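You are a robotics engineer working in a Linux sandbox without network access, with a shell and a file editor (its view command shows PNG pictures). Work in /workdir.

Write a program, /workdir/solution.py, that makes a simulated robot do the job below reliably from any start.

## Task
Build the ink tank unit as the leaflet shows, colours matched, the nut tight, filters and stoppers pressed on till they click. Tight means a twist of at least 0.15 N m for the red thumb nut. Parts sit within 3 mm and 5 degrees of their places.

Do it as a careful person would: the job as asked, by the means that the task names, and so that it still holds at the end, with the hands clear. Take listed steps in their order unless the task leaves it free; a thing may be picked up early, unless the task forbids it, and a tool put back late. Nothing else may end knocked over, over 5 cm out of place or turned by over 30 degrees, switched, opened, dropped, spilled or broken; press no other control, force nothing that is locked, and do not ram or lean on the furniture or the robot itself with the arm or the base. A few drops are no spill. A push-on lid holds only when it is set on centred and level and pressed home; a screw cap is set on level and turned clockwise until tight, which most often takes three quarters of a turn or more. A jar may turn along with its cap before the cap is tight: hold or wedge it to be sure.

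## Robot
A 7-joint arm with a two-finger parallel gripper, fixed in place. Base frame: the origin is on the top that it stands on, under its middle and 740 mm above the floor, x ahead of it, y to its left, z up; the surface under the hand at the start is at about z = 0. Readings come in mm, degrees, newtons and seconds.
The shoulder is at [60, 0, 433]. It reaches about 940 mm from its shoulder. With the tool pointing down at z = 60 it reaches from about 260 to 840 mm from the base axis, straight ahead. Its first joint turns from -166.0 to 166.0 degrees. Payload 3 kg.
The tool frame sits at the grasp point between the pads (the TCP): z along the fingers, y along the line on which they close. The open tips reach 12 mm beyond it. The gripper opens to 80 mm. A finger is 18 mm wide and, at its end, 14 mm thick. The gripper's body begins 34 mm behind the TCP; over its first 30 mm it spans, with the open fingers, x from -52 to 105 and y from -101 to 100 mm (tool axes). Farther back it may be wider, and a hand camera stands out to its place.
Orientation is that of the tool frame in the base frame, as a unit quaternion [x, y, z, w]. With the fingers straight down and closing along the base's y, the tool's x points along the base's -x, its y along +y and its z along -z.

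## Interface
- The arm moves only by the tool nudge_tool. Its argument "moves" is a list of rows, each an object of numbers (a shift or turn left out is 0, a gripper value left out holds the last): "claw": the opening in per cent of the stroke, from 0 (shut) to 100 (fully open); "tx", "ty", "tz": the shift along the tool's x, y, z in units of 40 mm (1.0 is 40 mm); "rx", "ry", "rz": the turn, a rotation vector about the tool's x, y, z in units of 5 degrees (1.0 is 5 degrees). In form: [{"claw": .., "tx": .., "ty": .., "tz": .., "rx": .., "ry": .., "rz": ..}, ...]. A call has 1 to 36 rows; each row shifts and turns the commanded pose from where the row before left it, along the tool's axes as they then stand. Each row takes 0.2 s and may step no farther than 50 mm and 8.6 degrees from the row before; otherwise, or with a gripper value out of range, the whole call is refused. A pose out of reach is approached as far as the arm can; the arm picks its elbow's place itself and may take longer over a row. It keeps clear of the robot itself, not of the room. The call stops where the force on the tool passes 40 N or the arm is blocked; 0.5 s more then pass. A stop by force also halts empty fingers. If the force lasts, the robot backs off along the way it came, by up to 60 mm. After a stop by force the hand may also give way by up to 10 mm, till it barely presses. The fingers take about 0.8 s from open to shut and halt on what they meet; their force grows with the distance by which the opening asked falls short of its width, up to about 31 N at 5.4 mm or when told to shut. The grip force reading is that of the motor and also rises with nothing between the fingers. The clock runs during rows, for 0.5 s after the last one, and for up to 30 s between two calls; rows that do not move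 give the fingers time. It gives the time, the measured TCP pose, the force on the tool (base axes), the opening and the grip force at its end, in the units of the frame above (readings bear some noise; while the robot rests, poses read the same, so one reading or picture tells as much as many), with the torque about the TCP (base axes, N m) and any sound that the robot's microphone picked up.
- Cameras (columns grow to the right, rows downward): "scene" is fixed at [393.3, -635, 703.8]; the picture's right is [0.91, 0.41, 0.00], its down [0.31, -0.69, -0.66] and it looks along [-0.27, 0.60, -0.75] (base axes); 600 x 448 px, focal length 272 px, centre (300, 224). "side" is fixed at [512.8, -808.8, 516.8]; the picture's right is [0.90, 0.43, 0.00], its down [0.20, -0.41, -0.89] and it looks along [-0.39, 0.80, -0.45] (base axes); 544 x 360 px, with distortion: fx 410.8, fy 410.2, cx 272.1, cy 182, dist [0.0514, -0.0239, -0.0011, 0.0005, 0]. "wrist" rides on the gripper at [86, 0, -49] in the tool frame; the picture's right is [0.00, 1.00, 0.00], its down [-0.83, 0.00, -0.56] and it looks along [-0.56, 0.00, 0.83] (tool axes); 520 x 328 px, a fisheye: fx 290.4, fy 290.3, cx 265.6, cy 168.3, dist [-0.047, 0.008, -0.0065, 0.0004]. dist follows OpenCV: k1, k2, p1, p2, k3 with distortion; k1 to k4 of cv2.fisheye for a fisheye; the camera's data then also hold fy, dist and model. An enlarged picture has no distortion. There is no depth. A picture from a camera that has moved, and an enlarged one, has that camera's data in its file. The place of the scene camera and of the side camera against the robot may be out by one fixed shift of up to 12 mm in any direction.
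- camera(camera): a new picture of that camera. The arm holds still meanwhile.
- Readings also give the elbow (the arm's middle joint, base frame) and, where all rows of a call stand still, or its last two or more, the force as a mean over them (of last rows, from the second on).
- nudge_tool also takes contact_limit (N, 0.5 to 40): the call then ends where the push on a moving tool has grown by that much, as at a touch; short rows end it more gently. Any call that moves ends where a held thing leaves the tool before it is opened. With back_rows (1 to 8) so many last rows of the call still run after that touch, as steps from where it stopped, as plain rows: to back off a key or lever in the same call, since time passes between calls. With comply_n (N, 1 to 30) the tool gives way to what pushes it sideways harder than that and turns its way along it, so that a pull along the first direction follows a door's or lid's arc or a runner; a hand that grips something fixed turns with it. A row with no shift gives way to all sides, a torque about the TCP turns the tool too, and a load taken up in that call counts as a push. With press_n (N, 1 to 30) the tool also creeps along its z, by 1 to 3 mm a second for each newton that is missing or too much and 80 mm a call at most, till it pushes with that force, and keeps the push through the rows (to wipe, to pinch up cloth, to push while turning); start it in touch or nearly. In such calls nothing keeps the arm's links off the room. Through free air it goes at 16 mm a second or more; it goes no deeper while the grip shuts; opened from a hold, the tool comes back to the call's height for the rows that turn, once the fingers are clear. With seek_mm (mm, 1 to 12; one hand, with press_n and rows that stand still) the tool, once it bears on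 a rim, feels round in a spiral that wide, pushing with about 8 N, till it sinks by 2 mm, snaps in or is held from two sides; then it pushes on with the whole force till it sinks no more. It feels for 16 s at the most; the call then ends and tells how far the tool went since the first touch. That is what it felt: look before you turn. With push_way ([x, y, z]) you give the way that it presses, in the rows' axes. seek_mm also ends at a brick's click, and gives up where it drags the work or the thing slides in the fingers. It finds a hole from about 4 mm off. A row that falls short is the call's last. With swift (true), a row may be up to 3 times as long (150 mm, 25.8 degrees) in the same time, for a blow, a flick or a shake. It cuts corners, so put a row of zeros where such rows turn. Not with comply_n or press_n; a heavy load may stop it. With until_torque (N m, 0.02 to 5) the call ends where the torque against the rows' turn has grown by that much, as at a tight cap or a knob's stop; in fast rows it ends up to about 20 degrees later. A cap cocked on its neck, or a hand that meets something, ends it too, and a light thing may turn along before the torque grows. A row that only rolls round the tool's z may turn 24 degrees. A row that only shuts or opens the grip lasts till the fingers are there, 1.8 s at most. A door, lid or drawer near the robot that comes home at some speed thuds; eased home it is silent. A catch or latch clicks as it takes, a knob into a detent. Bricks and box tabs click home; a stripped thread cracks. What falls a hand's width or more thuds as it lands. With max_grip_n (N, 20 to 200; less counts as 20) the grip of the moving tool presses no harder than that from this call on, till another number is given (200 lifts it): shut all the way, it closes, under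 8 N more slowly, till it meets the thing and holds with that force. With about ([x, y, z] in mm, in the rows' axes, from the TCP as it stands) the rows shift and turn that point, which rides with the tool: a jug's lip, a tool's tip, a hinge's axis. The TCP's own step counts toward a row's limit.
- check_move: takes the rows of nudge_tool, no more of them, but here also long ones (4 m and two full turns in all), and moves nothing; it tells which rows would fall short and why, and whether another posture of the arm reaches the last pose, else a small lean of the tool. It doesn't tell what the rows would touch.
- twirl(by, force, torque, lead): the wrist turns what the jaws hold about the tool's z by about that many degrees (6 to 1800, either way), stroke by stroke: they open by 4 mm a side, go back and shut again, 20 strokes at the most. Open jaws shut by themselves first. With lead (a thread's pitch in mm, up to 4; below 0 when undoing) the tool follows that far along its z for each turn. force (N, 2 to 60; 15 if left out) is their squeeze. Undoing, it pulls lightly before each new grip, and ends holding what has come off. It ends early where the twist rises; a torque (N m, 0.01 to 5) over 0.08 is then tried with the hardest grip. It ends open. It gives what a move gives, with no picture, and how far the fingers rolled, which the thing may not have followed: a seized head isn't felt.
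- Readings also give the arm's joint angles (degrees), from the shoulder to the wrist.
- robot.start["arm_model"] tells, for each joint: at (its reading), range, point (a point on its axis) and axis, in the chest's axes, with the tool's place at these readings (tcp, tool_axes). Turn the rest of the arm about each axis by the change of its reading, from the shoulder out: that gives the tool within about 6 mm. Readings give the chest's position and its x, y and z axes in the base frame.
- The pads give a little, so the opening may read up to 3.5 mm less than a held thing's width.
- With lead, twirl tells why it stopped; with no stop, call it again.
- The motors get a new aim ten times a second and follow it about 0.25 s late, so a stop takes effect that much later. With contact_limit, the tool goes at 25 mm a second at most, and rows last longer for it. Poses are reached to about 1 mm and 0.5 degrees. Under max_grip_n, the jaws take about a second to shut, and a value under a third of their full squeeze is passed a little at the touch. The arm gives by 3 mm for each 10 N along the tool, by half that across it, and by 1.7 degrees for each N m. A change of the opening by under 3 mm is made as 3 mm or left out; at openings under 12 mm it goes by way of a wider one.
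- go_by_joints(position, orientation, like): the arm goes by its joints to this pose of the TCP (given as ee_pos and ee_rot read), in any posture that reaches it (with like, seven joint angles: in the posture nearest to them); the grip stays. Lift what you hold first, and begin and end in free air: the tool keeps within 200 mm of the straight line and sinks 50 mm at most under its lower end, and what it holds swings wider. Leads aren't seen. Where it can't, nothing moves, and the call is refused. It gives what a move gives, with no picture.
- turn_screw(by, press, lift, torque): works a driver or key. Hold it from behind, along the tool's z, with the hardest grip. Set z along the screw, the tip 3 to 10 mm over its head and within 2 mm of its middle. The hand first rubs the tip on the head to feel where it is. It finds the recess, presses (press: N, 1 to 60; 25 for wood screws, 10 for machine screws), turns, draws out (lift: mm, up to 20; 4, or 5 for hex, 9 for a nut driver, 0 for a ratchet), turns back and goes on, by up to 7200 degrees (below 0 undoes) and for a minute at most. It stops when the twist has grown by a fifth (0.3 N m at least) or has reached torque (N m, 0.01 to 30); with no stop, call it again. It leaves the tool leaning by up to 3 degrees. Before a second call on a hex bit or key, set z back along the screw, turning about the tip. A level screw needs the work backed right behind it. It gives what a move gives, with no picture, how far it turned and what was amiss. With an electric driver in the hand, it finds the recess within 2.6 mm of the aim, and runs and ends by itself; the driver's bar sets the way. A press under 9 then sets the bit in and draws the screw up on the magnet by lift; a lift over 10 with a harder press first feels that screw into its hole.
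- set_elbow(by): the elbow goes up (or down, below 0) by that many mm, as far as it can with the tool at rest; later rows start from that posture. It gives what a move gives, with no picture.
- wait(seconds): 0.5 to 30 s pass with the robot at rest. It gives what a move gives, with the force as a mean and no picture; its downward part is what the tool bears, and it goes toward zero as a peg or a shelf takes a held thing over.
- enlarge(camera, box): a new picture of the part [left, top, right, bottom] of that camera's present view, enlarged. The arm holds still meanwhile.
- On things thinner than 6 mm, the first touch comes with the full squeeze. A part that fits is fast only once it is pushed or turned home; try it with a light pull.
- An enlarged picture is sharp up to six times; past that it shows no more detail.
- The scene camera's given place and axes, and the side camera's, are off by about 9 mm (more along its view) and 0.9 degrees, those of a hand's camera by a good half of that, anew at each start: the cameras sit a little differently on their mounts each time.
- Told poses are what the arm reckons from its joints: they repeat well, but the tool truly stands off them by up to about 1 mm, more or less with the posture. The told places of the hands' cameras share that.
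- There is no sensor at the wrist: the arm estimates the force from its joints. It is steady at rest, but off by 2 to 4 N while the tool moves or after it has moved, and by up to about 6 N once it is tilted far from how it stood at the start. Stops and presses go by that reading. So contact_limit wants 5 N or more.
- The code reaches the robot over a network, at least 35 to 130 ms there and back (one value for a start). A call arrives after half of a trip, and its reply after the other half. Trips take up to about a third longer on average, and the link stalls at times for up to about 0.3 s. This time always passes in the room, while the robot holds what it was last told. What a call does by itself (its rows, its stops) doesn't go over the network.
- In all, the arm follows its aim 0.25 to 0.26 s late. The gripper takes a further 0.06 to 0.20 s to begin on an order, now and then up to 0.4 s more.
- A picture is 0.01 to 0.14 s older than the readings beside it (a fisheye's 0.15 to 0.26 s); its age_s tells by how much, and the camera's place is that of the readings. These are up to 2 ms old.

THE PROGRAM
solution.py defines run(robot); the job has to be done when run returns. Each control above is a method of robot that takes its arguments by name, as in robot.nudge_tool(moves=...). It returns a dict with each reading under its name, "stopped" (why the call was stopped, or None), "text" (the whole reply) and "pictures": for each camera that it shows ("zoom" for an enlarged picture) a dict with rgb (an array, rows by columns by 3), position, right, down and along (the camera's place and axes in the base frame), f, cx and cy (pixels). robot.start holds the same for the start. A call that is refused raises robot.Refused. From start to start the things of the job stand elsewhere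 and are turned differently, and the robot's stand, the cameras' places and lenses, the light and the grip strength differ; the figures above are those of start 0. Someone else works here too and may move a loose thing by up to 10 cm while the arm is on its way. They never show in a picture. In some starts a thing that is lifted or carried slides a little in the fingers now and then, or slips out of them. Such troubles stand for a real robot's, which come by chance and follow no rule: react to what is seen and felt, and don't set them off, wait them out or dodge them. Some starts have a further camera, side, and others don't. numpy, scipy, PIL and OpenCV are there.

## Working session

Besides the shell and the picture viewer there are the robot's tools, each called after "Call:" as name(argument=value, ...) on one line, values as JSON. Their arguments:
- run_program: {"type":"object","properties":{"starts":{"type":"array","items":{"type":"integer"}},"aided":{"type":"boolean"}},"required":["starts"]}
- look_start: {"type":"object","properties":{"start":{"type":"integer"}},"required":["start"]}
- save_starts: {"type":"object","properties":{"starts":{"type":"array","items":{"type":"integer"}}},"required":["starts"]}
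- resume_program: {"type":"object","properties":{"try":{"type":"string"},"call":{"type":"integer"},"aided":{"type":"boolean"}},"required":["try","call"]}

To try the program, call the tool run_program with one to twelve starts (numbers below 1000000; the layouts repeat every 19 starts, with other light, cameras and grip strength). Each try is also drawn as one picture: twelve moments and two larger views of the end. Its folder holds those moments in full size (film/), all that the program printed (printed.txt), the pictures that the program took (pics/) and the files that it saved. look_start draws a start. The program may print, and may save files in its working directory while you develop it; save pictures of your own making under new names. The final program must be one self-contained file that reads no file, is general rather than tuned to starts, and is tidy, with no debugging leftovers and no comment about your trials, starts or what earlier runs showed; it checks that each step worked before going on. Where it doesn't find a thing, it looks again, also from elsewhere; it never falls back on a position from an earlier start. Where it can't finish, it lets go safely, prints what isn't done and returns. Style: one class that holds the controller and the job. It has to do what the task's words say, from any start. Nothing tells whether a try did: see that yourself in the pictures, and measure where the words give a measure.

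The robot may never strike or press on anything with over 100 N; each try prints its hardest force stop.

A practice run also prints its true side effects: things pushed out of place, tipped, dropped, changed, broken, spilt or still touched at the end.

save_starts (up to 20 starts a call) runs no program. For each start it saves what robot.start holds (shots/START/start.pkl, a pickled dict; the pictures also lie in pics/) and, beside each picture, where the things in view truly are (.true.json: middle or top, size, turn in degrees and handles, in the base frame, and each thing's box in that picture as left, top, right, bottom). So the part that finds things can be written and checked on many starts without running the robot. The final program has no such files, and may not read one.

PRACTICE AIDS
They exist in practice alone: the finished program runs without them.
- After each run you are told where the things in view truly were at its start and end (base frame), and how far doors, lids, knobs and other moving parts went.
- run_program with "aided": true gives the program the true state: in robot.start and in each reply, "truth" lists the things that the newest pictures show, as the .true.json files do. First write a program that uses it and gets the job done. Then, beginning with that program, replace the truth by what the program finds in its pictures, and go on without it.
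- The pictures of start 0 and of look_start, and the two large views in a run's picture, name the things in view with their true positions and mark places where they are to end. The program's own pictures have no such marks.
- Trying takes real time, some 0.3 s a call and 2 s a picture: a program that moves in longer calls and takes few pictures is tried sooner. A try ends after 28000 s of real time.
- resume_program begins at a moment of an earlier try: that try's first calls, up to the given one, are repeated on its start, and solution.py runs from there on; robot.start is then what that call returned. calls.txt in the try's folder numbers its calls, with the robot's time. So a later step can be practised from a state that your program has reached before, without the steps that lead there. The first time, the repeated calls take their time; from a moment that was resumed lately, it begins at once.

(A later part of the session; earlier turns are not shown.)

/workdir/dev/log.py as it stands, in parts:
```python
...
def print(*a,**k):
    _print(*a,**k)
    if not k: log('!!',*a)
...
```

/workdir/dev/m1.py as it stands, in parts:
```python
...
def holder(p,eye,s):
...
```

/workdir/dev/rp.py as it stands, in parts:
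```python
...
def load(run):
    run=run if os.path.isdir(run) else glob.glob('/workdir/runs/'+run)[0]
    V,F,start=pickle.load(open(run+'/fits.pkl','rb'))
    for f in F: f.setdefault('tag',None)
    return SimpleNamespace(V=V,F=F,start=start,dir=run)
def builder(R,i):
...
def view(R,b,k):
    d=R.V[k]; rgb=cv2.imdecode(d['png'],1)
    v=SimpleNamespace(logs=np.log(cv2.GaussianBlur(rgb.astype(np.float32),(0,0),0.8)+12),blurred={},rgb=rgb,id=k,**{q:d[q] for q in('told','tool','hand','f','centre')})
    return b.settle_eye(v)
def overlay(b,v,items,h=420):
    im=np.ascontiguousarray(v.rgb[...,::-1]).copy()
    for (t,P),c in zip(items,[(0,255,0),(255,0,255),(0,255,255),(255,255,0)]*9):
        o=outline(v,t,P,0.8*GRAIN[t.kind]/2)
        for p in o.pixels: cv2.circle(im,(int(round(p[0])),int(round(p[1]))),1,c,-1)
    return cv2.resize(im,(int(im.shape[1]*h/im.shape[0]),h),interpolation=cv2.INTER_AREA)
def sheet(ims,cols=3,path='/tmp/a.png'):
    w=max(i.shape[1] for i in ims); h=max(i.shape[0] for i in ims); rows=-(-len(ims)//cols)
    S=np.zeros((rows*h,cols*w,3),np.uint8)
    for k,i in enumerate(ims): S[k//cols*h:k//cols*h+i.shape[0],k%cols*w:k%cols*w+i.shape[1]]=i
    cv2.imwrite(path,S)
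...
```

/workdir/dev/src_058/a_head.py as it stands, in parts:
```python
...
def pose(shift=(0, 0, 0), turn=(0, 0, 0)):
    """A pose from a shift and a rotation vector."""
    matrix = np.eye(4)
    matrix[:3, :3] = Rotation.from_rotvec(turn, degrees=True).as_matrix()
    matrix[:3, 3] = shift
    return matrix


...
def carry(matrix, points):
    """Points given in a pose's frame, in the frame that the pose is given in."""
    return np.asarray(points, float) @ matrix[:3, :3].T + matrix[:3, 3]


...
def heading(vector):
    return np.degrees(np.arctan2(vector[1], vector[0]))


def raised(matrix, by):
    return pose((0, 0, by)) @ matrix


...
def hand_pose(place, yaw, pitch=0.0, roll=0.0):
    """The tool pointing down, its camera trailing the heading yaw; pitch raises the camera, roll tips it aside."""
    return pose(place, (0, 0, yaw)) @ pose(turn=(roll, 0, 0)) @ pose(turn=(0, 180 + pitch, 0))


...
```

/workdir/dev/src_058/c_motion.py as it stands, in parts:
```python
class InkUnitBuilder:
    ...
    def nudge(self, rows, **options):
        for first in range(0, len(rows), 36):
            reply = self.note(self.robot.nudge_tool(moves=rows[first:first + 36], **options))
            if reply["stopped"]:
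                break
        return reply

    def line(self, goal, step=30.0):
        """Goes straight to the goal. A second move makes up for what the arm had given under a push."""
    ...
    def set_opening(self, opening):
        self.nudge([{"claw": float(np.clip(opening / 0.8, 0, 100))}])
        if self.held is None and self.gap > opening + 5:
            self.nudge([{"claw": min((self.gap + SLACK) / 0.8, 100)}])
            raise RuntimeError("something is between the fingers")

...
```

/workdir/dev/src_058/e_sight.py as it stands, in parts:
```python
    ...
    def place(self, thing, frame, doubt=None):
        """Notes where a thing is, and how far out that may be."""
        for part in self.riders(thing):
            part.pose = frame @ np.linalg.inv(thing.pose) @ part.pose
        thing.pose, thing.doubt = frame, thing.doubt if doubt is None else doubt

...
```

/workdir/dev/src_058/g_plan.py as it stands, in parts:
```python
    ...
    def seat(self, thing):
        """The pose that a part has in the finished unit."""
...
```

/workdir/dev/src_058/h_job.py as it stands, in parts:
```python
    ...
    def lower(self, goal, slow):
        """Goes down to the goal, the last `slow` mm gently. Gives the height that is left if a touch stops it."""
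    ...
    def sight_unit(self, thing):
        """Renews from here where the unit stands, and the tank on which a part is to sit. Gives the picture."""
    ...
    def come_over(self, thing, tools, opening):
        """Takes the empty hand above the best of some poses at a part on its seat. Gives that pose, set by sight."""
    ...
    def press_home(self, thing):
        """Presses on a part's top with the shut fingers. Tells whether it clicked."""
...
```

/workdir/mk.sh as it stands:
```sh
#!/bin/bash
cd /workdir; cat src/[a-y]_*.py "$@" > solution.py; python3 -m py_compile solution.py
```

```bash
cd /workdir && cat > /tmp/t7.py <<'EOF'
import sys; sys.path.insert(0,'/workdir/dev')
from rp import *
ims=[]
for run in sorted(glob.glob('/workdir/runs/'+sys.argv[1]+'_start*')):
    R=load(run); out=[]; seen=set()
    for i,f in enumerate(R.F):
        if f['tag']=='sight_unit' and f['name']=='holder' and f['views'][0] not in seen and f['state']['things']['clamp bar'].begun:
            seen.add(f['views'][0]); b=builder(R,i); b.place(b.holder,f['pose']); bar=b.things['clamp bar']
            v=view(R,b,f['views'][0]); seat=b.seat(bar)
            fit=b.fit(bar,seat,[v],2,(0.3,0.7,0.3,0.1,0.1,3),slop=0.05)
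            o=np.linalg.inv(seat)@fit.pose
            st=''.join(str(sum(t.seated for t in b.things.values() if t.kind==k)) for k in('bar','nut','filter','stopper'))
            if fit.share>0.7 and -v.eye[2,2]>0.6: out.append('%s:%.1f/%.1f'%(st,heading(o[:3,0]),o[1,3]))
    print(run[-3:],' '.join(out))
EOF
python3 /tmp/t7.py 058; python3 - <<'EOF'
import sys; sys.path.insert(0,'/workdir/dev')
from rp import *
R=load('058_start134'); ims=[]
for i in (247,250,261,272,324,335):
    f=R.F[i]; b=builder(R,i); ims.append(overlay(b,view(R,b,f['views'][0]),[],500))
sheet(ims,3)
EOF
```

```text
132 0000:0.0/0.4 1000:0.1/0.1 1000:-0.1/0.0 1120:-0.0/0.0
133 0000:0.2/-0.0 1000:-0.1/-0.0 1000:0.0/-0.1 1100:-0.0/-0.1 1140:1.1/-0.3 1142:0.5/-0.6 1143:0.2/-0.5
134 0000:0.1/0.9 1000:0.5/0.5 1000:1.1/-0.4 1140:1.2/-0.9 1140:1.1/-0.9 1140:1.0/-0.9 1143:1.1/-0.7 1143:1.0/-0.7
135 0000:-0.1/0.4 1000:-0.2/0.0 1000:-0.1/0.0 1120:-0.4/-0.4 1141:-1.0/-0.8 1143:-0.3/-0.6
136 0000:-0.4/0.4 1000:-0.4/0.2 1000:-0.3/0.0 1141:-0.5/-0.1 1142:-0.9/0.2 1143:-0.7/-0.1
137 0000:0.1/-0.3 1000:0.5/-0.4 1000:0.7/-0.5 1120:1.3/-0.8
138 0000:0.1/0.3 1000:-0.1/0.1 1000:0.1/0.2 1110:-0.1/0.3
139 0000:0.4/0.7 1000:0.2/0.1 1000:-0.0/-0.0 1100:-0.3/0.4 1141:-0.1/-0.0 1142:0.1/0.3 1143:-0.2/0.2
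140 0000:0.5/0.2 1000:0.6/0.1 1000:0.5/0.2 1110:0.2/-0.1 1141:0.2/0.0 1143:0.5/-0.4
141 0000:0.2/0.2 1000:0.0/0.0 1000:-0.0/-0.0 1140:0.2/-0.4 1141:-0.1/-0.6 1142:-0.8/-0.3 1143:-0.1/-0.4
142 0000:0.1/-0.1 1000:0.0/-0.2 1000:-0.1/-0.1 1100:-0.1/-0.2 1140:-0.1/-0.7
143 0000:0.0/-0.1 1000:-0.1/-0.1 1000:-0.2/0.2 1143:-0.3/-0.3
```

View /tmp/a.png

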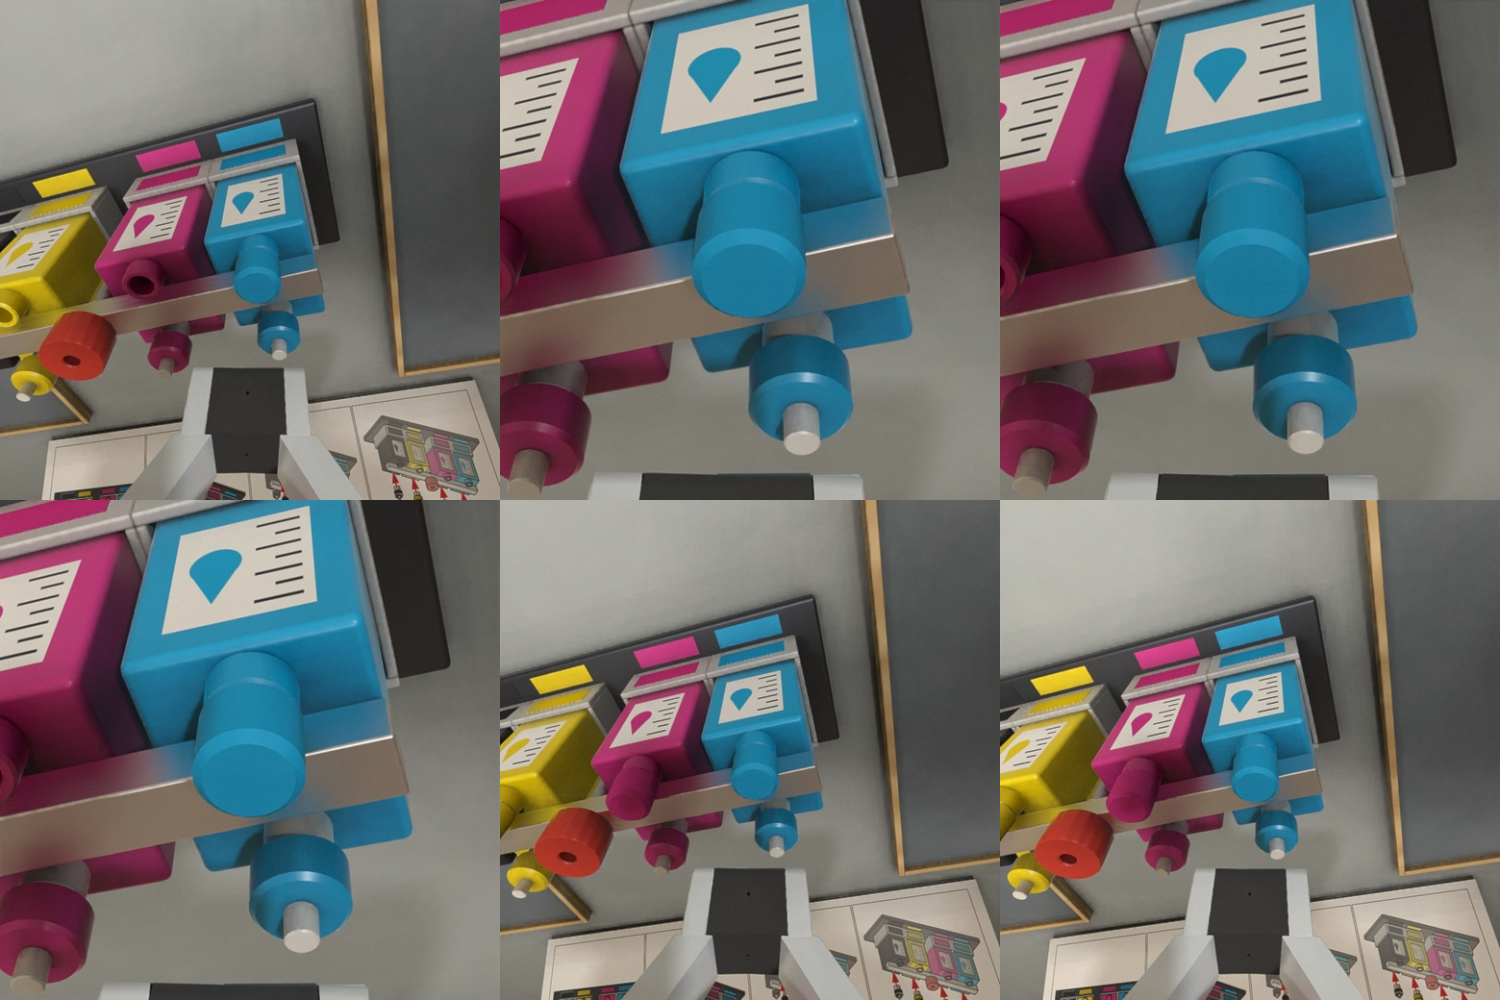

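```bash
cd /workdir && cat > solution.py <<'EOF'
import numpy as np
from scipy.spatial.transform import Rotation
def run(robot):
    def show(tag,r): print(tag,r['ee_pos'],r['force'],r.get('heard'),r['stopped']); return r
    R=Rotation.from_quat(robot.start['ee_rot']).as_matrix()
    def row(d): return dict(zip(('tx','ty','tz'),(R.T@np.array(d)/40).tolist()))
    r=show('press',robot.nudge_tool(moves=[{}]*10,press_n=30))
    for k in range(5):
        r=show('aside',robot.nudge_tool(moves=[row((0,-0.4,0))]*2+[{}]*2,press_n=30))
        if r.get('heard') or r['stopped']: break
    show('up',robot.nudge_tool(moves=[{'tz':-0.25}]*4))
EOF
```

```text
(no output)
```

Call:
resume_program(try="058_start134", call=501)

```text
start 134: the program ran to its end; ended at 1020 s after 7 calls; force stops 0; side effects: none; picture: runs/062_start134/film.png
truly, at the start (base frame, mm): ink tank holder middle [500.0, 216.0, 53.0], turned 0.0 degrees; cyan ink tank middle [310.0, 219.0, 48.0], turned 0.0 degrees; magenta ink tank middle [287.0, 294.0, 48.0], turned -70.0 degrees; yellow ink tank middle [248.0, 191.0, 48.0], turned -162.0 degrees; black ink tank middle [478.0, 319.0, 42.0], turned 170.0 degrees; clamp bar middle [190.0, 236.0, 19.0], turned 90.0 degrees; cyan stopper middle [785.0, 27.0, 8.0], turned -115.0 degrees; cyan air filter middle [814.0, 286.0, 15.0], turned 82.0 degrees; magenta stopper middle [716.0, -9.0, 8.0], turned 46.0 degrees; magenta air filter middle [799.0, 361.0, 15.0], turned 14.0 degrees; yellow stopper middle [723.0, 197.0, 14.0], turned -159.0 degrees; yellow air filter middle [691.0, 311.0, 15.0], turned -110.0 degrees; black stopper middle [702.0, 38.0, 8.0], turned -112.0 degrees; black air filter middle [833.0, 322.0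, 15.0], turned 61.0 degrees; red thumb nut middle [792.0, 222.0, 14.0], turned -178.0 degrees
truly, at the end (base frame, mm): ink tank holder middle [498.0, 215.0, 53.0], turned 0.0 degrees; cyan ink tank middle [420.0, 215.0, 51.0], turned 0.0 degrees; magenta ink tank middle [466.0, 215.0, 51.0], turned 0.0 degrees; yellow ink tank middle [530.0, 215.0, 51.0], turned 0.0 degrees; black ink tank middle [576.0, 215.0, 51.0], turned 0.0 degrees; clamp bar middle [499.0, 215.0, 90.0], turned 1.0 degrees; cyan stopper middle [420.0, 199.0, 98.0], turned 127.0 degrees; cyan air filter middle [420.0, 231.0, 97.0], turned 103.0 degrees; magenta stopper middle [716.0, -9.0, 8.0], turned 46.0 degrees; magenta air filter middle [466.0, 231.0, 97.0], turned 88.0 degrees; yellow stopper middle [724.0, 196.0, 14.0], turned -66.0 degrees; yellow air filter middle [530.0, 231.0, 97.0], turned 90.0 degrees; black stopper middle [702.0, 38.0, 8.0], turned -112.0 degrees; black air filter middle [576.0, 231.0, 97.0], turned 67.0 degrees; red thumb nut middle [498.0, 215.0, 102.0], turned -101.0 degrees; ink tank tray middle [210.0, 256.0, 7.0], turned 0.0 degrees
press [419.2, 201.2, 119.8] [-7.3, -2.5, 30.3] None None
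aside [419.2, 201.2, 119.8] [-7.2, -2.4, 30.2] None None
aside [419.4, 201.3, 119.9] [-8.0, 0.4, 27.8] None None
aside [419.4, 201.0, 119.8] [-8.3, 1.6, 30.0] None None
aside [419.4, 200.5, 119.8] [-7.6, 3.8, 29.3] None None
aside [419.4, 200.3, 119.8] [-6.8, 4.3, 28.9] None None
up [418.3, 196.3, 148.3] [-0.5, 0.1, -0.2] None None
```

```bash
cd /workdir && cat > dev/x6.py <<'EOF'
def barfit(b,tag):
    bar=b.things['clamp bar']; v=b.sight_unit(b.things['cyan stopper']); seat=b.seat(bar)
    fit=b.fit(bar,seat,[v],2,(0.3,0.7,0.3,0.1,0.1,3),slop=0.05); o=np.linalg.inv(seat)@fit.pose
    print(tag,'bar yaw %.1f y %.1f at cyan %.1f share %.2f'%(heading(o[:3,0]),o[1,3],carry(o,(-78,0,0))[1],fit.share))
def experiment(b):
    t=b.things['cyan stopper']; bar=b.things['clamp bar']
    b.line(raised(b.tool,35),10.0); barfit(b,'before')
    end=carry(b.seat(bar),(-99,0,FINGER_TIP-3))
    tools=np.array([hand_pose(end,heading(b.holder.pose[:3,0])+a) for a in (0,180)])
    goal=b.come_over(t,tools,21.0); barfit(b,'over')
    print(b.lower(goal,4.0))
    r=b.nudge([{'claw':0},{},{}]); print(r['ee_pos'],r['force'],r['finger_gap'],goal[:3,3])
    b.set_opening(21); b.line(raised(b.tool,35),10.0); barfit(b,'after')
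    print(b.press_home(t))
EOF
python3 dev/mkx.py 058_start134 258 dev/x6.py
```

```text
(no output)
```

Call:
resume_program(try="058_start134", call=501)

```text
start 134: the program ran to its end; ended at 1050 s after 32 calls; force stops 0; side effects: none; picture: runs/063_start134/film.png
truly, at the start (base frame, mm): ink tank holder middle [500.0, 216.0, 53.0], turned 0.0 degrees; cyan ink tank middle [310.0, 219.0, 48.0], turned 0.0 degrees; magenta ink tank middle [287.0, 294.0, 48.0], turned -70.0 degrees; yellow ink tank middle [248.0, 191.0, 48.0], turned -162.0 degrees; black ink tank middle [478.0, 319.0, 42.0], turned 170.0 degrees; clamp bar middle [190.0, 236.0, 19.0], turned 90.0 degrees; cyan stopper middle [785.0, 27.0, 8.0], turned -115.0 degrees; cyan air filter middle [814.0, 286.0, 15.0], turned 82.0 degrees; magenta stopper middle [716.0, -9.0, 8.0], turned 46.0 degrees; magenta air filter middle [799.0, 361.0, 15.0], turned 14.0 degrees; yellow stopper middle [723.0, 197.0, 14.0], turned -159.0 degrees; yellow air filter middle [691.0, 311.0, 15.0], turned -110.0 degrees; black stopper middle [702.0, 38.0, 8.0], turned -112.0 degrees; black air filter middle [833.0, 322.0, 15.0], turned 61.0 degrees; red thumb nut middle [792.0, 222.0, 14.0], turned -178.0 degrees
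truly, at the end (base frame, mm): ink tank holder middle [498.0, 216.0, 53.0], turned 0.0 degrees; cyan ink tank middle [419.0, 216.0, 51.0], turned -1.0 degrees; magenta ink tank middle [466.0, 216.0, 51.0], turned 0.0 degrees; yellow ink tank middle [530.0, 215.0, 51.0], turned -1.0 degrees; black ink tank middle [576.0, 215.0, 51.0], turned -1.0 degrees; clamp bar middle [498.0, 215.0, 90.0], turned 1.0 degrees; cyan stopper middle [419.0, 200.0, 98.0], turned 126.0 degrees; cyan air filter middle [420.0, 232.0, 98.0], turned 102.0 degrees; magenta stopper middle [716.0, -9.0, 8.0], turned 46.0 degrees; magenta air filter middle [466.0, 232.0, 97.0], turned 88.0 degrees; yellow stopper middle [724.0, 196.0, 14.0], turned -66.0 degrees; yellow air filter middle [530.0, 231.0, 97.0], turned 90.0 degrees; black stopper middle [702.0, 38.0, 8.0], turned -112.0 degrees; black air filter middle [576.0, 231.0, 97.0], turned 67.0 degrees; red thumb nut middle [498.0, 216.0, 102.0], turned -102.0 degrees; ink tank tray middle [210.0, 256.0, 7.0], turned 0.0 degrees
before bar yaw 1.2 y -0.9 at cyan -2.4 share 0.77
over bar yaw 1.0 y -0.5 at cyan -1.9 share 0.85
0.0
[399.5, 214.9, 97.3] [0.0, -3.8, 1.2] 12.4 [399.5 216.2  96.4]
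after bar yaw 0.9 y -0.6 at cyan -1.8 share 0.86
False
```

```bash
cd /workdir && for s in 134 137 143; do sed -n '/^== clamp bar/,/^== .* filter/p' runs/058_start$s/log.txt | grep -E "^==|#|height |check_grip" | cut -c1-250; done; cat shots/0/pics/*wrist*.true.json 2>/dev/null | head -c 900; ls shots | head -3
```

```text
== clamp bar call 204 t 345 cpu 129
   #218 nudge_tool {'contact_limit': 7.0} [190.  238.5  26.2] F [2.3 0.  1.5] gap 23.1   
   #219 nudge_tool {} [190.  238.5  26.1] F [2.2 0.  1.3] gap 12.8   
  fit129 check_grip clamp bar share 0.75 ev 3.0 moved [0.  0.3 1.1] [-0.   0.2 -0.4] 
  fit130 check_grip clamp bar share 0.75 ev 3.0 moved [0.  0.3 1.1] [-0.   0.2 -0.4] 
  fit131 check_grip clamp bar share 0.75 ev 3.0 moved [0.1 0.3 1.1] [-0.   0.3 -0.4] 
  fit132 check_grip clamp bar share 0.69 ev 2.4 moved [-0.1  0.3  0.9] [-0.   0.3 -0.4] 
  fit133 check_grip clamp bar share 0.69 ev 2.4 moved [0.8 0.3 0.6] [ 0.  -9.5 -0.5] 
  fit134 check_grip clamp bar share 0.72 ev 2.7 moved [3.  0.3 3.3] [ 0.   8.4 -0.3] 
  fit135 check_grip clamp bar share 0.38 ev -0.2 moved [1.  0.2 0.8] [ 0.1 -6.5  0.4] 
  fit136 check_grip clamp bar share 0.37 ev -0.3 moved [-1.8 -0.  -0.6] [-0.1 13.3  0.8] 
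  fit137 check_grip clamp bar share 0.00 ev -0.0 moved [ 0.  0. -0.] [-0. -0.  0.] 
  fit138 check_grip clamp bar share 0.34 ev -0.5 moved [-2.  -0.1 -0.8] [-0.7 21.   2.1] 
   #230 nudge_tool {'contact_limit': 7.0} [500.7 217.9 114.6] F [ 0.6 -1.2  0.2] gap 12.6   
   #231 nudge_tool {'contact_limit': 7.0} [500.6 218.1  96.1] F [0.1 0.9 1.1] gap 12.6  stopped in row 9: the force on the tool changed by as much as was asked 
  height 0.9804843648637416
== thumb nut call 235 t 395 cpu 133
   #247 nudge_tool {'contact_limit': 7.0} [791.3 222.9  20.8] F [0.4 0.6 3. ] gap 32.8   
   #248 nudge_tool {} [791.3 222.9  20.8] F [0.4 0.5 3.3] gap 24.1   
  fit157 check_grip thumb nut share 0.83 ev 4.4 moved [-0.2  0.6 -0.8] [0.9 0.8 0. ] 
   #260 nudge_tool {'contact_limit': 7.0} [500.1 218.  118.9] F [ 0.2 -1.   2.7] gap 24.1   
   #261 nudge_tool {'contact_limit': 7.0} [499.8 217.9 118.5] F [ 0.7 -0.3  1.1] gap 24.1  stopped in row 2: the force on the tool changed by as much as was asked 
   #262 nudge_tool {'press_n': 6.0, 'seek_mm': 3} [498.3 217.  115.4] F [4.3 0.1 4. ] gap 24.1  the tool went since the first touch: [-1.3, -0.5, -0.1] 
   #263 twirl {'by': 300} [497.8 217.  113. ] F [-0.3  0.5  0. ] gap 38.6 [ 40.  29. -11. 136.  17.  15.  -5.] strokes: 3 
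   #264 twirl {'by': 300} [497.9 217.2 112.4] F [-1.   0.2 -0.3] gap 38.4 [ 58.  33. -26. 134.  40.  20.  99.] strokes: 3 
   #265 twirl {'by': 300} [497.2 217.4 110.7] F [-1.4  0.  -0.4] gap 38.4 [ 43.  30. -13. 136.  20.  16.  53.] strokes: 3 
   #266 twirl {'by': 300} [498.1 217.  109.3] F [ 0.4 -0.5  0.6] gap 38.4 [ 28.  29.  -2. 137.  -2.  14.  10.] strokes: 3 
   #267 twirl {'by': 300} [497.9 217.4 107.9] F [-1.1 -0.8  0.2] gap 38.4 [ 54.  33. -22. 135.  35.  17. 104.] strokes: 3 
   #268 twirl {'by': 300} [497.8 217.2 107.6] F [-0.4 -0.4 -0.7] gap 38.2 [ 41.  30. -11. 136.  16.  14.  58.] strokes: 3 
   #269 twirl {'by': 300} [498.1 217.2 108.2] F [-0.2  0.4  0. ] gap 58.8 [ 28.  30.  -2. 137.  -5.  14.  15.] strokes: 3 
   #270 twirl {'by': 300} [497.2 218.1 107.2] F [-0.1 -1.  -0.5] gap 37.6 [ 46.  31. -15. 136.  21.  16.  76.] strokes: 3 | stopped: the twist at the wrist rose to the torque asked for 
  height 0.12049080513707455
== cyan filter call 276 t 647 cpu 137
== clamp bar call 216 t 384 cpu 125
   #229 nudge_tool {'contact_limit': 7.0} [ 90.2 287.2  23.6] F [-0.7  0.1  0.7] gap 20.9   
   #230 nudge_tool {} [ 90.2 287.2  23.6] F [-0.7  0.2  0.7] gap 12.9   
  fit141 check_grip clamp bar share 0.79 ev 3.3 moved [-0.3  0.1 -1.7] [-0.  -0.1 -0.2] 
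  fit142 check_grip clamp bar share 0.79 ev 3.3 moved [-0.2  0.1 -1.8] [-0.  -0.  -0.2] 
  fit143 check_grip clamp bar share 0.79 ev 3.3 moved [-0.3  0.1 -1.7] [-0.  -0.1 -0.2] 
  fit144 check_grip clamp bar share 0.79 ev 3.3 moved [-0.3  0.1 -1.7] [-0.  -0.1 -0.2] 
  fit145 check_grip clamp bar share 0.17 ev -2.1 moved [-0.8 -0.2 -1.5] [-0.1 -1.  -0.5] 
  fit146 check_grip clamp bar share 0.78 ev 3.1 moved [-0.7  0.1 -1.7] [ 0.   9.8 -0.2] 
  fit147 check_grip clamp bar share 0.00 ev -0.0 moved [ 0. -0. -0.] [-0.  0. -0.] 
  fit148 check_grip clamp bar share 0.78 ev 3.1 moved [-1.3  0.1 -1.7] [ 0.  21.8 -0.1] 
  fit149 check_grip clamp bar share 0.00 ev -0.0 moved [ 0. -0. -0.] [ 0. -0.  0.] 
  fit150 check_grip clamp bar share 0.29 ev -1.0 moved [ 1.1 -0.3  1. ] [-2.2  0.9  2.8] 
   #251 nudge_tool {'contact_limit': 7.0} [401.1 266.4 116.9] F [-0.7 -0.3  2.9] gap 12.7   
   #252 nudge_tool {'contact_limit': 7.0} [400.8 266.4  97.2] F [0.1 0.7 1.5] gap 12.7  stopped in row 9: the force on the tool changed by as much as was asked 
  height 0.8554502449297416
== thumb nut call 256 t 442 cpu 129
   #269 nudge_tool {'contact_limit': 7.0} [639.  298.1  20.9] F [ 0.6 -1.  -0.2] gap 32.7   
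   #270 nudge_tool {} [639.1 298.1  20.9] F [ 0.6 -1.  -0.1] gap 24.2   
  fit169 check_grip thumb nut share 0.83 ev 4.4 moved [-0.1  0.3 -0.6] [ 0.9  1.3 -0. ] 
   #281 nudge_tool {'contact_limit': 7.0} [401.2 265.9 117.6] F [ 0.3 -1.1  0. ] gap 24.2   
   #282 nudge_tool {'contact_limit': 7.0} [401.1 265.7 115.5] F [-0.1 -1.7  0.7] gap 24.2  stopped in row 3: the force on the tool changed by as much as was asked 
   #283 twirl {'by': 300} [400.1 265.8 114.1] F [-0.9 -0.3  0. ] gap 38.4 [ 56.  25. -13. 147.  21.   9.  -6.] strokes: 3 
   #284 twirl {'by': 300} [400.2 265.9 113.5] F [ 0.7 -0.9 -0.1] gap 38.0 [ 74.  29. -26. 144.  45.  14.  97.] strokes: 3 
   #285 twirl {'by': 300} [400.1 266.4 112.2] F [ 1.4 -1.5 -0.6] gap 37.5 [ 58.  26. -14. 146.  22.  10.  54.] strokes: 3 
   #286 twirl {'by': 300} [401.  265.2 110.8] F [-0.3 -1.   0.7] gap 36.8 [ 44.  25.  -6. 147.  -4.   9.  14.] strokes: 3 
   #287 twirl {'by': 300} [400.5 266.1 110.5] F [ 0.3 -1.1  2.2] gap 37.5 [ 70.  28. -23. 145.  37.  12. 104.] strokes: 3 
   #288 twirl {'by': 300} [400.1 266.1 109.4] F [-1.2 -1.9  0. ] gap 37.7 [ 55.  26. -12. 146.  15.   9.  60.] strokes: 3 
   #289 twirl {'by': 300} [399.8 265.6 109.3] F [ 0.   0.5 -0.3] gap 36.8 [ 45.  25.  -6. 146.  -6.  10.  16.] strokes: 3 
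   #290 twirl {'by': 300} [399.8 266.5 108.5] F [-1.5 -0.8  1.1] gap 37.5 [ 64.  27. -18. 145.  27.  11.  82.] strokes: 3 | stopped: the twist at the wrist rose to the torque asked for 
  height -0.10236209341551206
== cyan filter call 296 t 665 cpu 132
== clamp bar call 392 t 876 cpu 365
   #408 nudge_tool {'contact_limit': 7.0} [286.7 559.9  23.7] F [1.2 1.2 2.1] gap 20.9   
   #409 nudge_tool {} [286.7 559.9  23.6] F [1.3 1.5 2.5] gap 12.8   
  fit218 check_grip clamp bar share 0.72 ev 3.2 moved [-0.2  0.2  0. ] [-0.9 -0.   0.4] 
  fit219 check_grip clamp bar share 0.72 ev 3.2 moved [-0.2  0.2  0. ] [-0.9 -0.   0.4] 
  fit220 check_grip clamp bar share 0.74 ev 3.5 moved [-0.2  0.4 -0.2] [-1.2 -0.   0.4] 
  fit221 check_grip clamp bar share 0.74 ev 3.5 moved [-0.2  0.4 -0.2] [-1.2 -0.   0.4] 
  fit222 check_grip clamp bar share 0.60 ev 2.1 moved [-0.2  0.6 -0. ] [ 8.1 -0.   0.3] 
  fit223 check_grip clamp bar share 0.74 ev 3.5 moved [-0.2  0.1 -0.2] [-11.1  -0.    0.5] 
  fit224 check_grip clamp bar share 0.13 ev -2.8 moved [-0.3 -1.3 -2.3] [-0.1  0.   0.2] 
  fit225 check_grip clamp bar share 0.44 ev 0.4 moved [-0.2 -0.1 -0.2] [-7.5  0.2 -0.9] 
  fit226 check_grip clamp bar share 0.00 ev -0.0 moved [0. 0. 0.] [-0. -0.  0.] 
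  fit227 check_grip clamp bar share 0.30 ev -1.0 moved [-0.5  0.2  0. ] [-5.5  1.2 -2.1] 
   #421 nudge_tool {'contact_limit': 7.0} [266.4 249.1 113.9] F [-0.7 -0.5  0.5] gap 12.8   
   #422 nudge_tool {'contact_limit': 7.0} [266.1 249.2  94.3] F [0.5 1.4 2.6] gap 12.8  stopped in row 9: the force on the tool changed by as much as was asked 
  height 1.4217344572195714
== thumb nut call 426 t 923 cpu 369
   #439 nudge_tool {'contact_limit': 7.0} [336.3 -51.1  20.6] F [-0.7  0.6  3.1] gap 32.8   
   #440 nudge_tool {} [336.3 -51.   20.7] F [-0.7  0.9  3. ] gap 24.0   
  fit246 check_grip thumb nut share 0.85 ev 4.7 moved [-0.3  1.1 -0.2] [ 1.1  1.1 -0. ] 
   #454 nudge_tool {'contact_limit': 7.0} [267.  249.  118.6] F [-0.7  3.4  4.2] gap 24.0   
   #455 nudge_tool {'contact_limit': 7.0} [266.5 248.8 115.4] F [-0.3  3.3  2.1] gap 23.8  stopped in row 2: the force on the tool changed by as much as was asked 
   #456 twirl {'by': 300} [266.  249.2 114.8] F [0.2 0.8 0.5] gap 37.4 [ 64.  18.  -2. 163.  41.  -1.  -4.] strokes: 3 
   #457 twirl {'by': 300} [265.9 249.6 114.1] F [-1.4  0.4 -0.8] gap 37.4 [ 81.  20. -15. 159.  62.   5. 100.] strokes: 3 
   #458 twirl {'by': 300} [265.9 248.9 112.7] F [-1.1  0.6 -0.2] gap 37.6 [ 66.  19.  -4. 162.  40.   1.  57.] strokes: 3 
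   #459 twirl {'by': 300} [266.4 248.8 111.2] F [-0.3  1.1  1.2] gap 37.4 [ 58.  18.  -3. 165.  11.  -1.  19.] strokes: 3 
   #460 twirl {'by': 300} [265.9 248.9 110.4] F [0.3 0.3 1.4] gap 37.4 [ 77.  20. -12. 160.  57.   4. 104.] strokes: 3 
   #461 twirl {'by': 300} [265.7 249.  109.7] F [ 1.1 -0.4  0.8] gap 36.5 [ 64.  19.  -4. 162.  36.   1.  61.] strokes: 3 
   #462 twirl {'by': 300} [266.  248.2 108.6] F [-1.4  0.7  1.6] gap 37.6 [ 56.  19.  -3. 164.   8.  -0.  22.] strokes: 3 
   #463 twirl {'by': 300} [265.5 249.5 108.3] F [-0.5 -0.2 -0.9] gap 36.7 [ 69.  20.  -6. 161.  47.   1.  83.] strokes: 3 | stopped: the twist at the wrist rose to the torque asked for 
  height 0.06435564561112805
== cyan filter call 469 t 1151 cpu 372
{"time_s": 0.0, "things": [{"name": "ink tank holder", "centre": [266.0, 50.0, 53.0], "size": [230.0, 90.0, 105.0], "yaw": -90.0, "tilt": 0, "foot_top_z": [0.0, 105.0], "box": [182, -130, 420, -48]}, {"name": "cyan ink tank", "centre": [269.0, 240.0, 48.0], "size": [40.0, 50.0, 83.0], "yaw": -90.0, "tilt": 0, "foot_top_z": [6.0, 89.0], "box": [391, -121, 518, -13]}, {"name": "magenta ink tank", "centre": [359.0, 147.0, 42.0], "size": [40.0, 50.0, 83.0], "yaw": -34.0, "tilt": 0, "foot_top_z": [0.0, 83.0], "box": [344, -67, 437, 8]}, {"name": "yellow ink tank", "centre": [195.0, 240.0, 48.0], "size": [40.0, 50.0, 83.0], "yaw": -90.0, "tilt": 0, "foot_top_z": [6.0, 89.0], "box": [414, -115, 475, -76]}, {"name": "black ink tank", "centre": [365.0, 27.0, 42.0], "size": [40.0, 50.0, 83.0], "yaw": -120.0, "tilt": 0, "foot_top_z": [0.0, 83.0], "box": [253, -67, 320, -6]}, {"name": "clamp bar", "0
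1
10
```

```bash
cd /workdir; ls; ls src dev; cat mk.sh; wc -l src/*; diff -r src dev/src_058 && echo same
```

```text
__pycache__
dev
mk.sh
pics
runs
shots
solution.py
src
start0
truth.py
dev:
base.py
c1.py
c2.py
cal.pkl
cal2.pkl
drop.py
e1.py
e2.py
e3.py
e4.py
e5.py
e6.py
e7.py
e8.py
e9.py
fit0.py
g.sh
l1.py
lay.py
log.py
m1.py
m2.py
m3.py
m4.py
m5.py
m6.py
m7.py
mc.py
mkx.py
mont.py
mv.py
off.py
p1.py
par.pkl
par2.pkl
press.py
rp.py
s10.py
solution_050.py
src_036
src_039
src_041
src_042
src_044
src_045
src_046
src_047
src_048
src_049
src_058
src_old
sub.py
things20.pkl
things21.pkl
things22.pkl
things23.pkl
things25.pkl
things26.pkl
things27.pkl
things28.pkl
things29.pkl
thingst0.pkl
thingst5.pkl
v0.py
v1.py
v2.py
v3.py
v4.py
v5.py
v6.py
v7.py
v8.py
why.py
wrap.py
x0.py
x1.py
x2.py
x3.py
x4.py
x5.py
x6.py

src:
a_head.py
b_shapes.py
c_motion.py
d_look.py
e_sight.py
f_find.py
g_plan.py
h_job.py
#!/bin/bash
cd /workdir; cat src/[a-y]_*.py "$@" > solution.py; python3 -m py_compile solution.py
   214 src/a_head.py
   252 src/b_shapes.py
   330 src/c_motion.py
    49 src/d_look.py
   278 src/e_sight.py
   177 src/f_find.py
   325 src/g_plan.py
   396 src/h_job.py
  2021 total
same
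```

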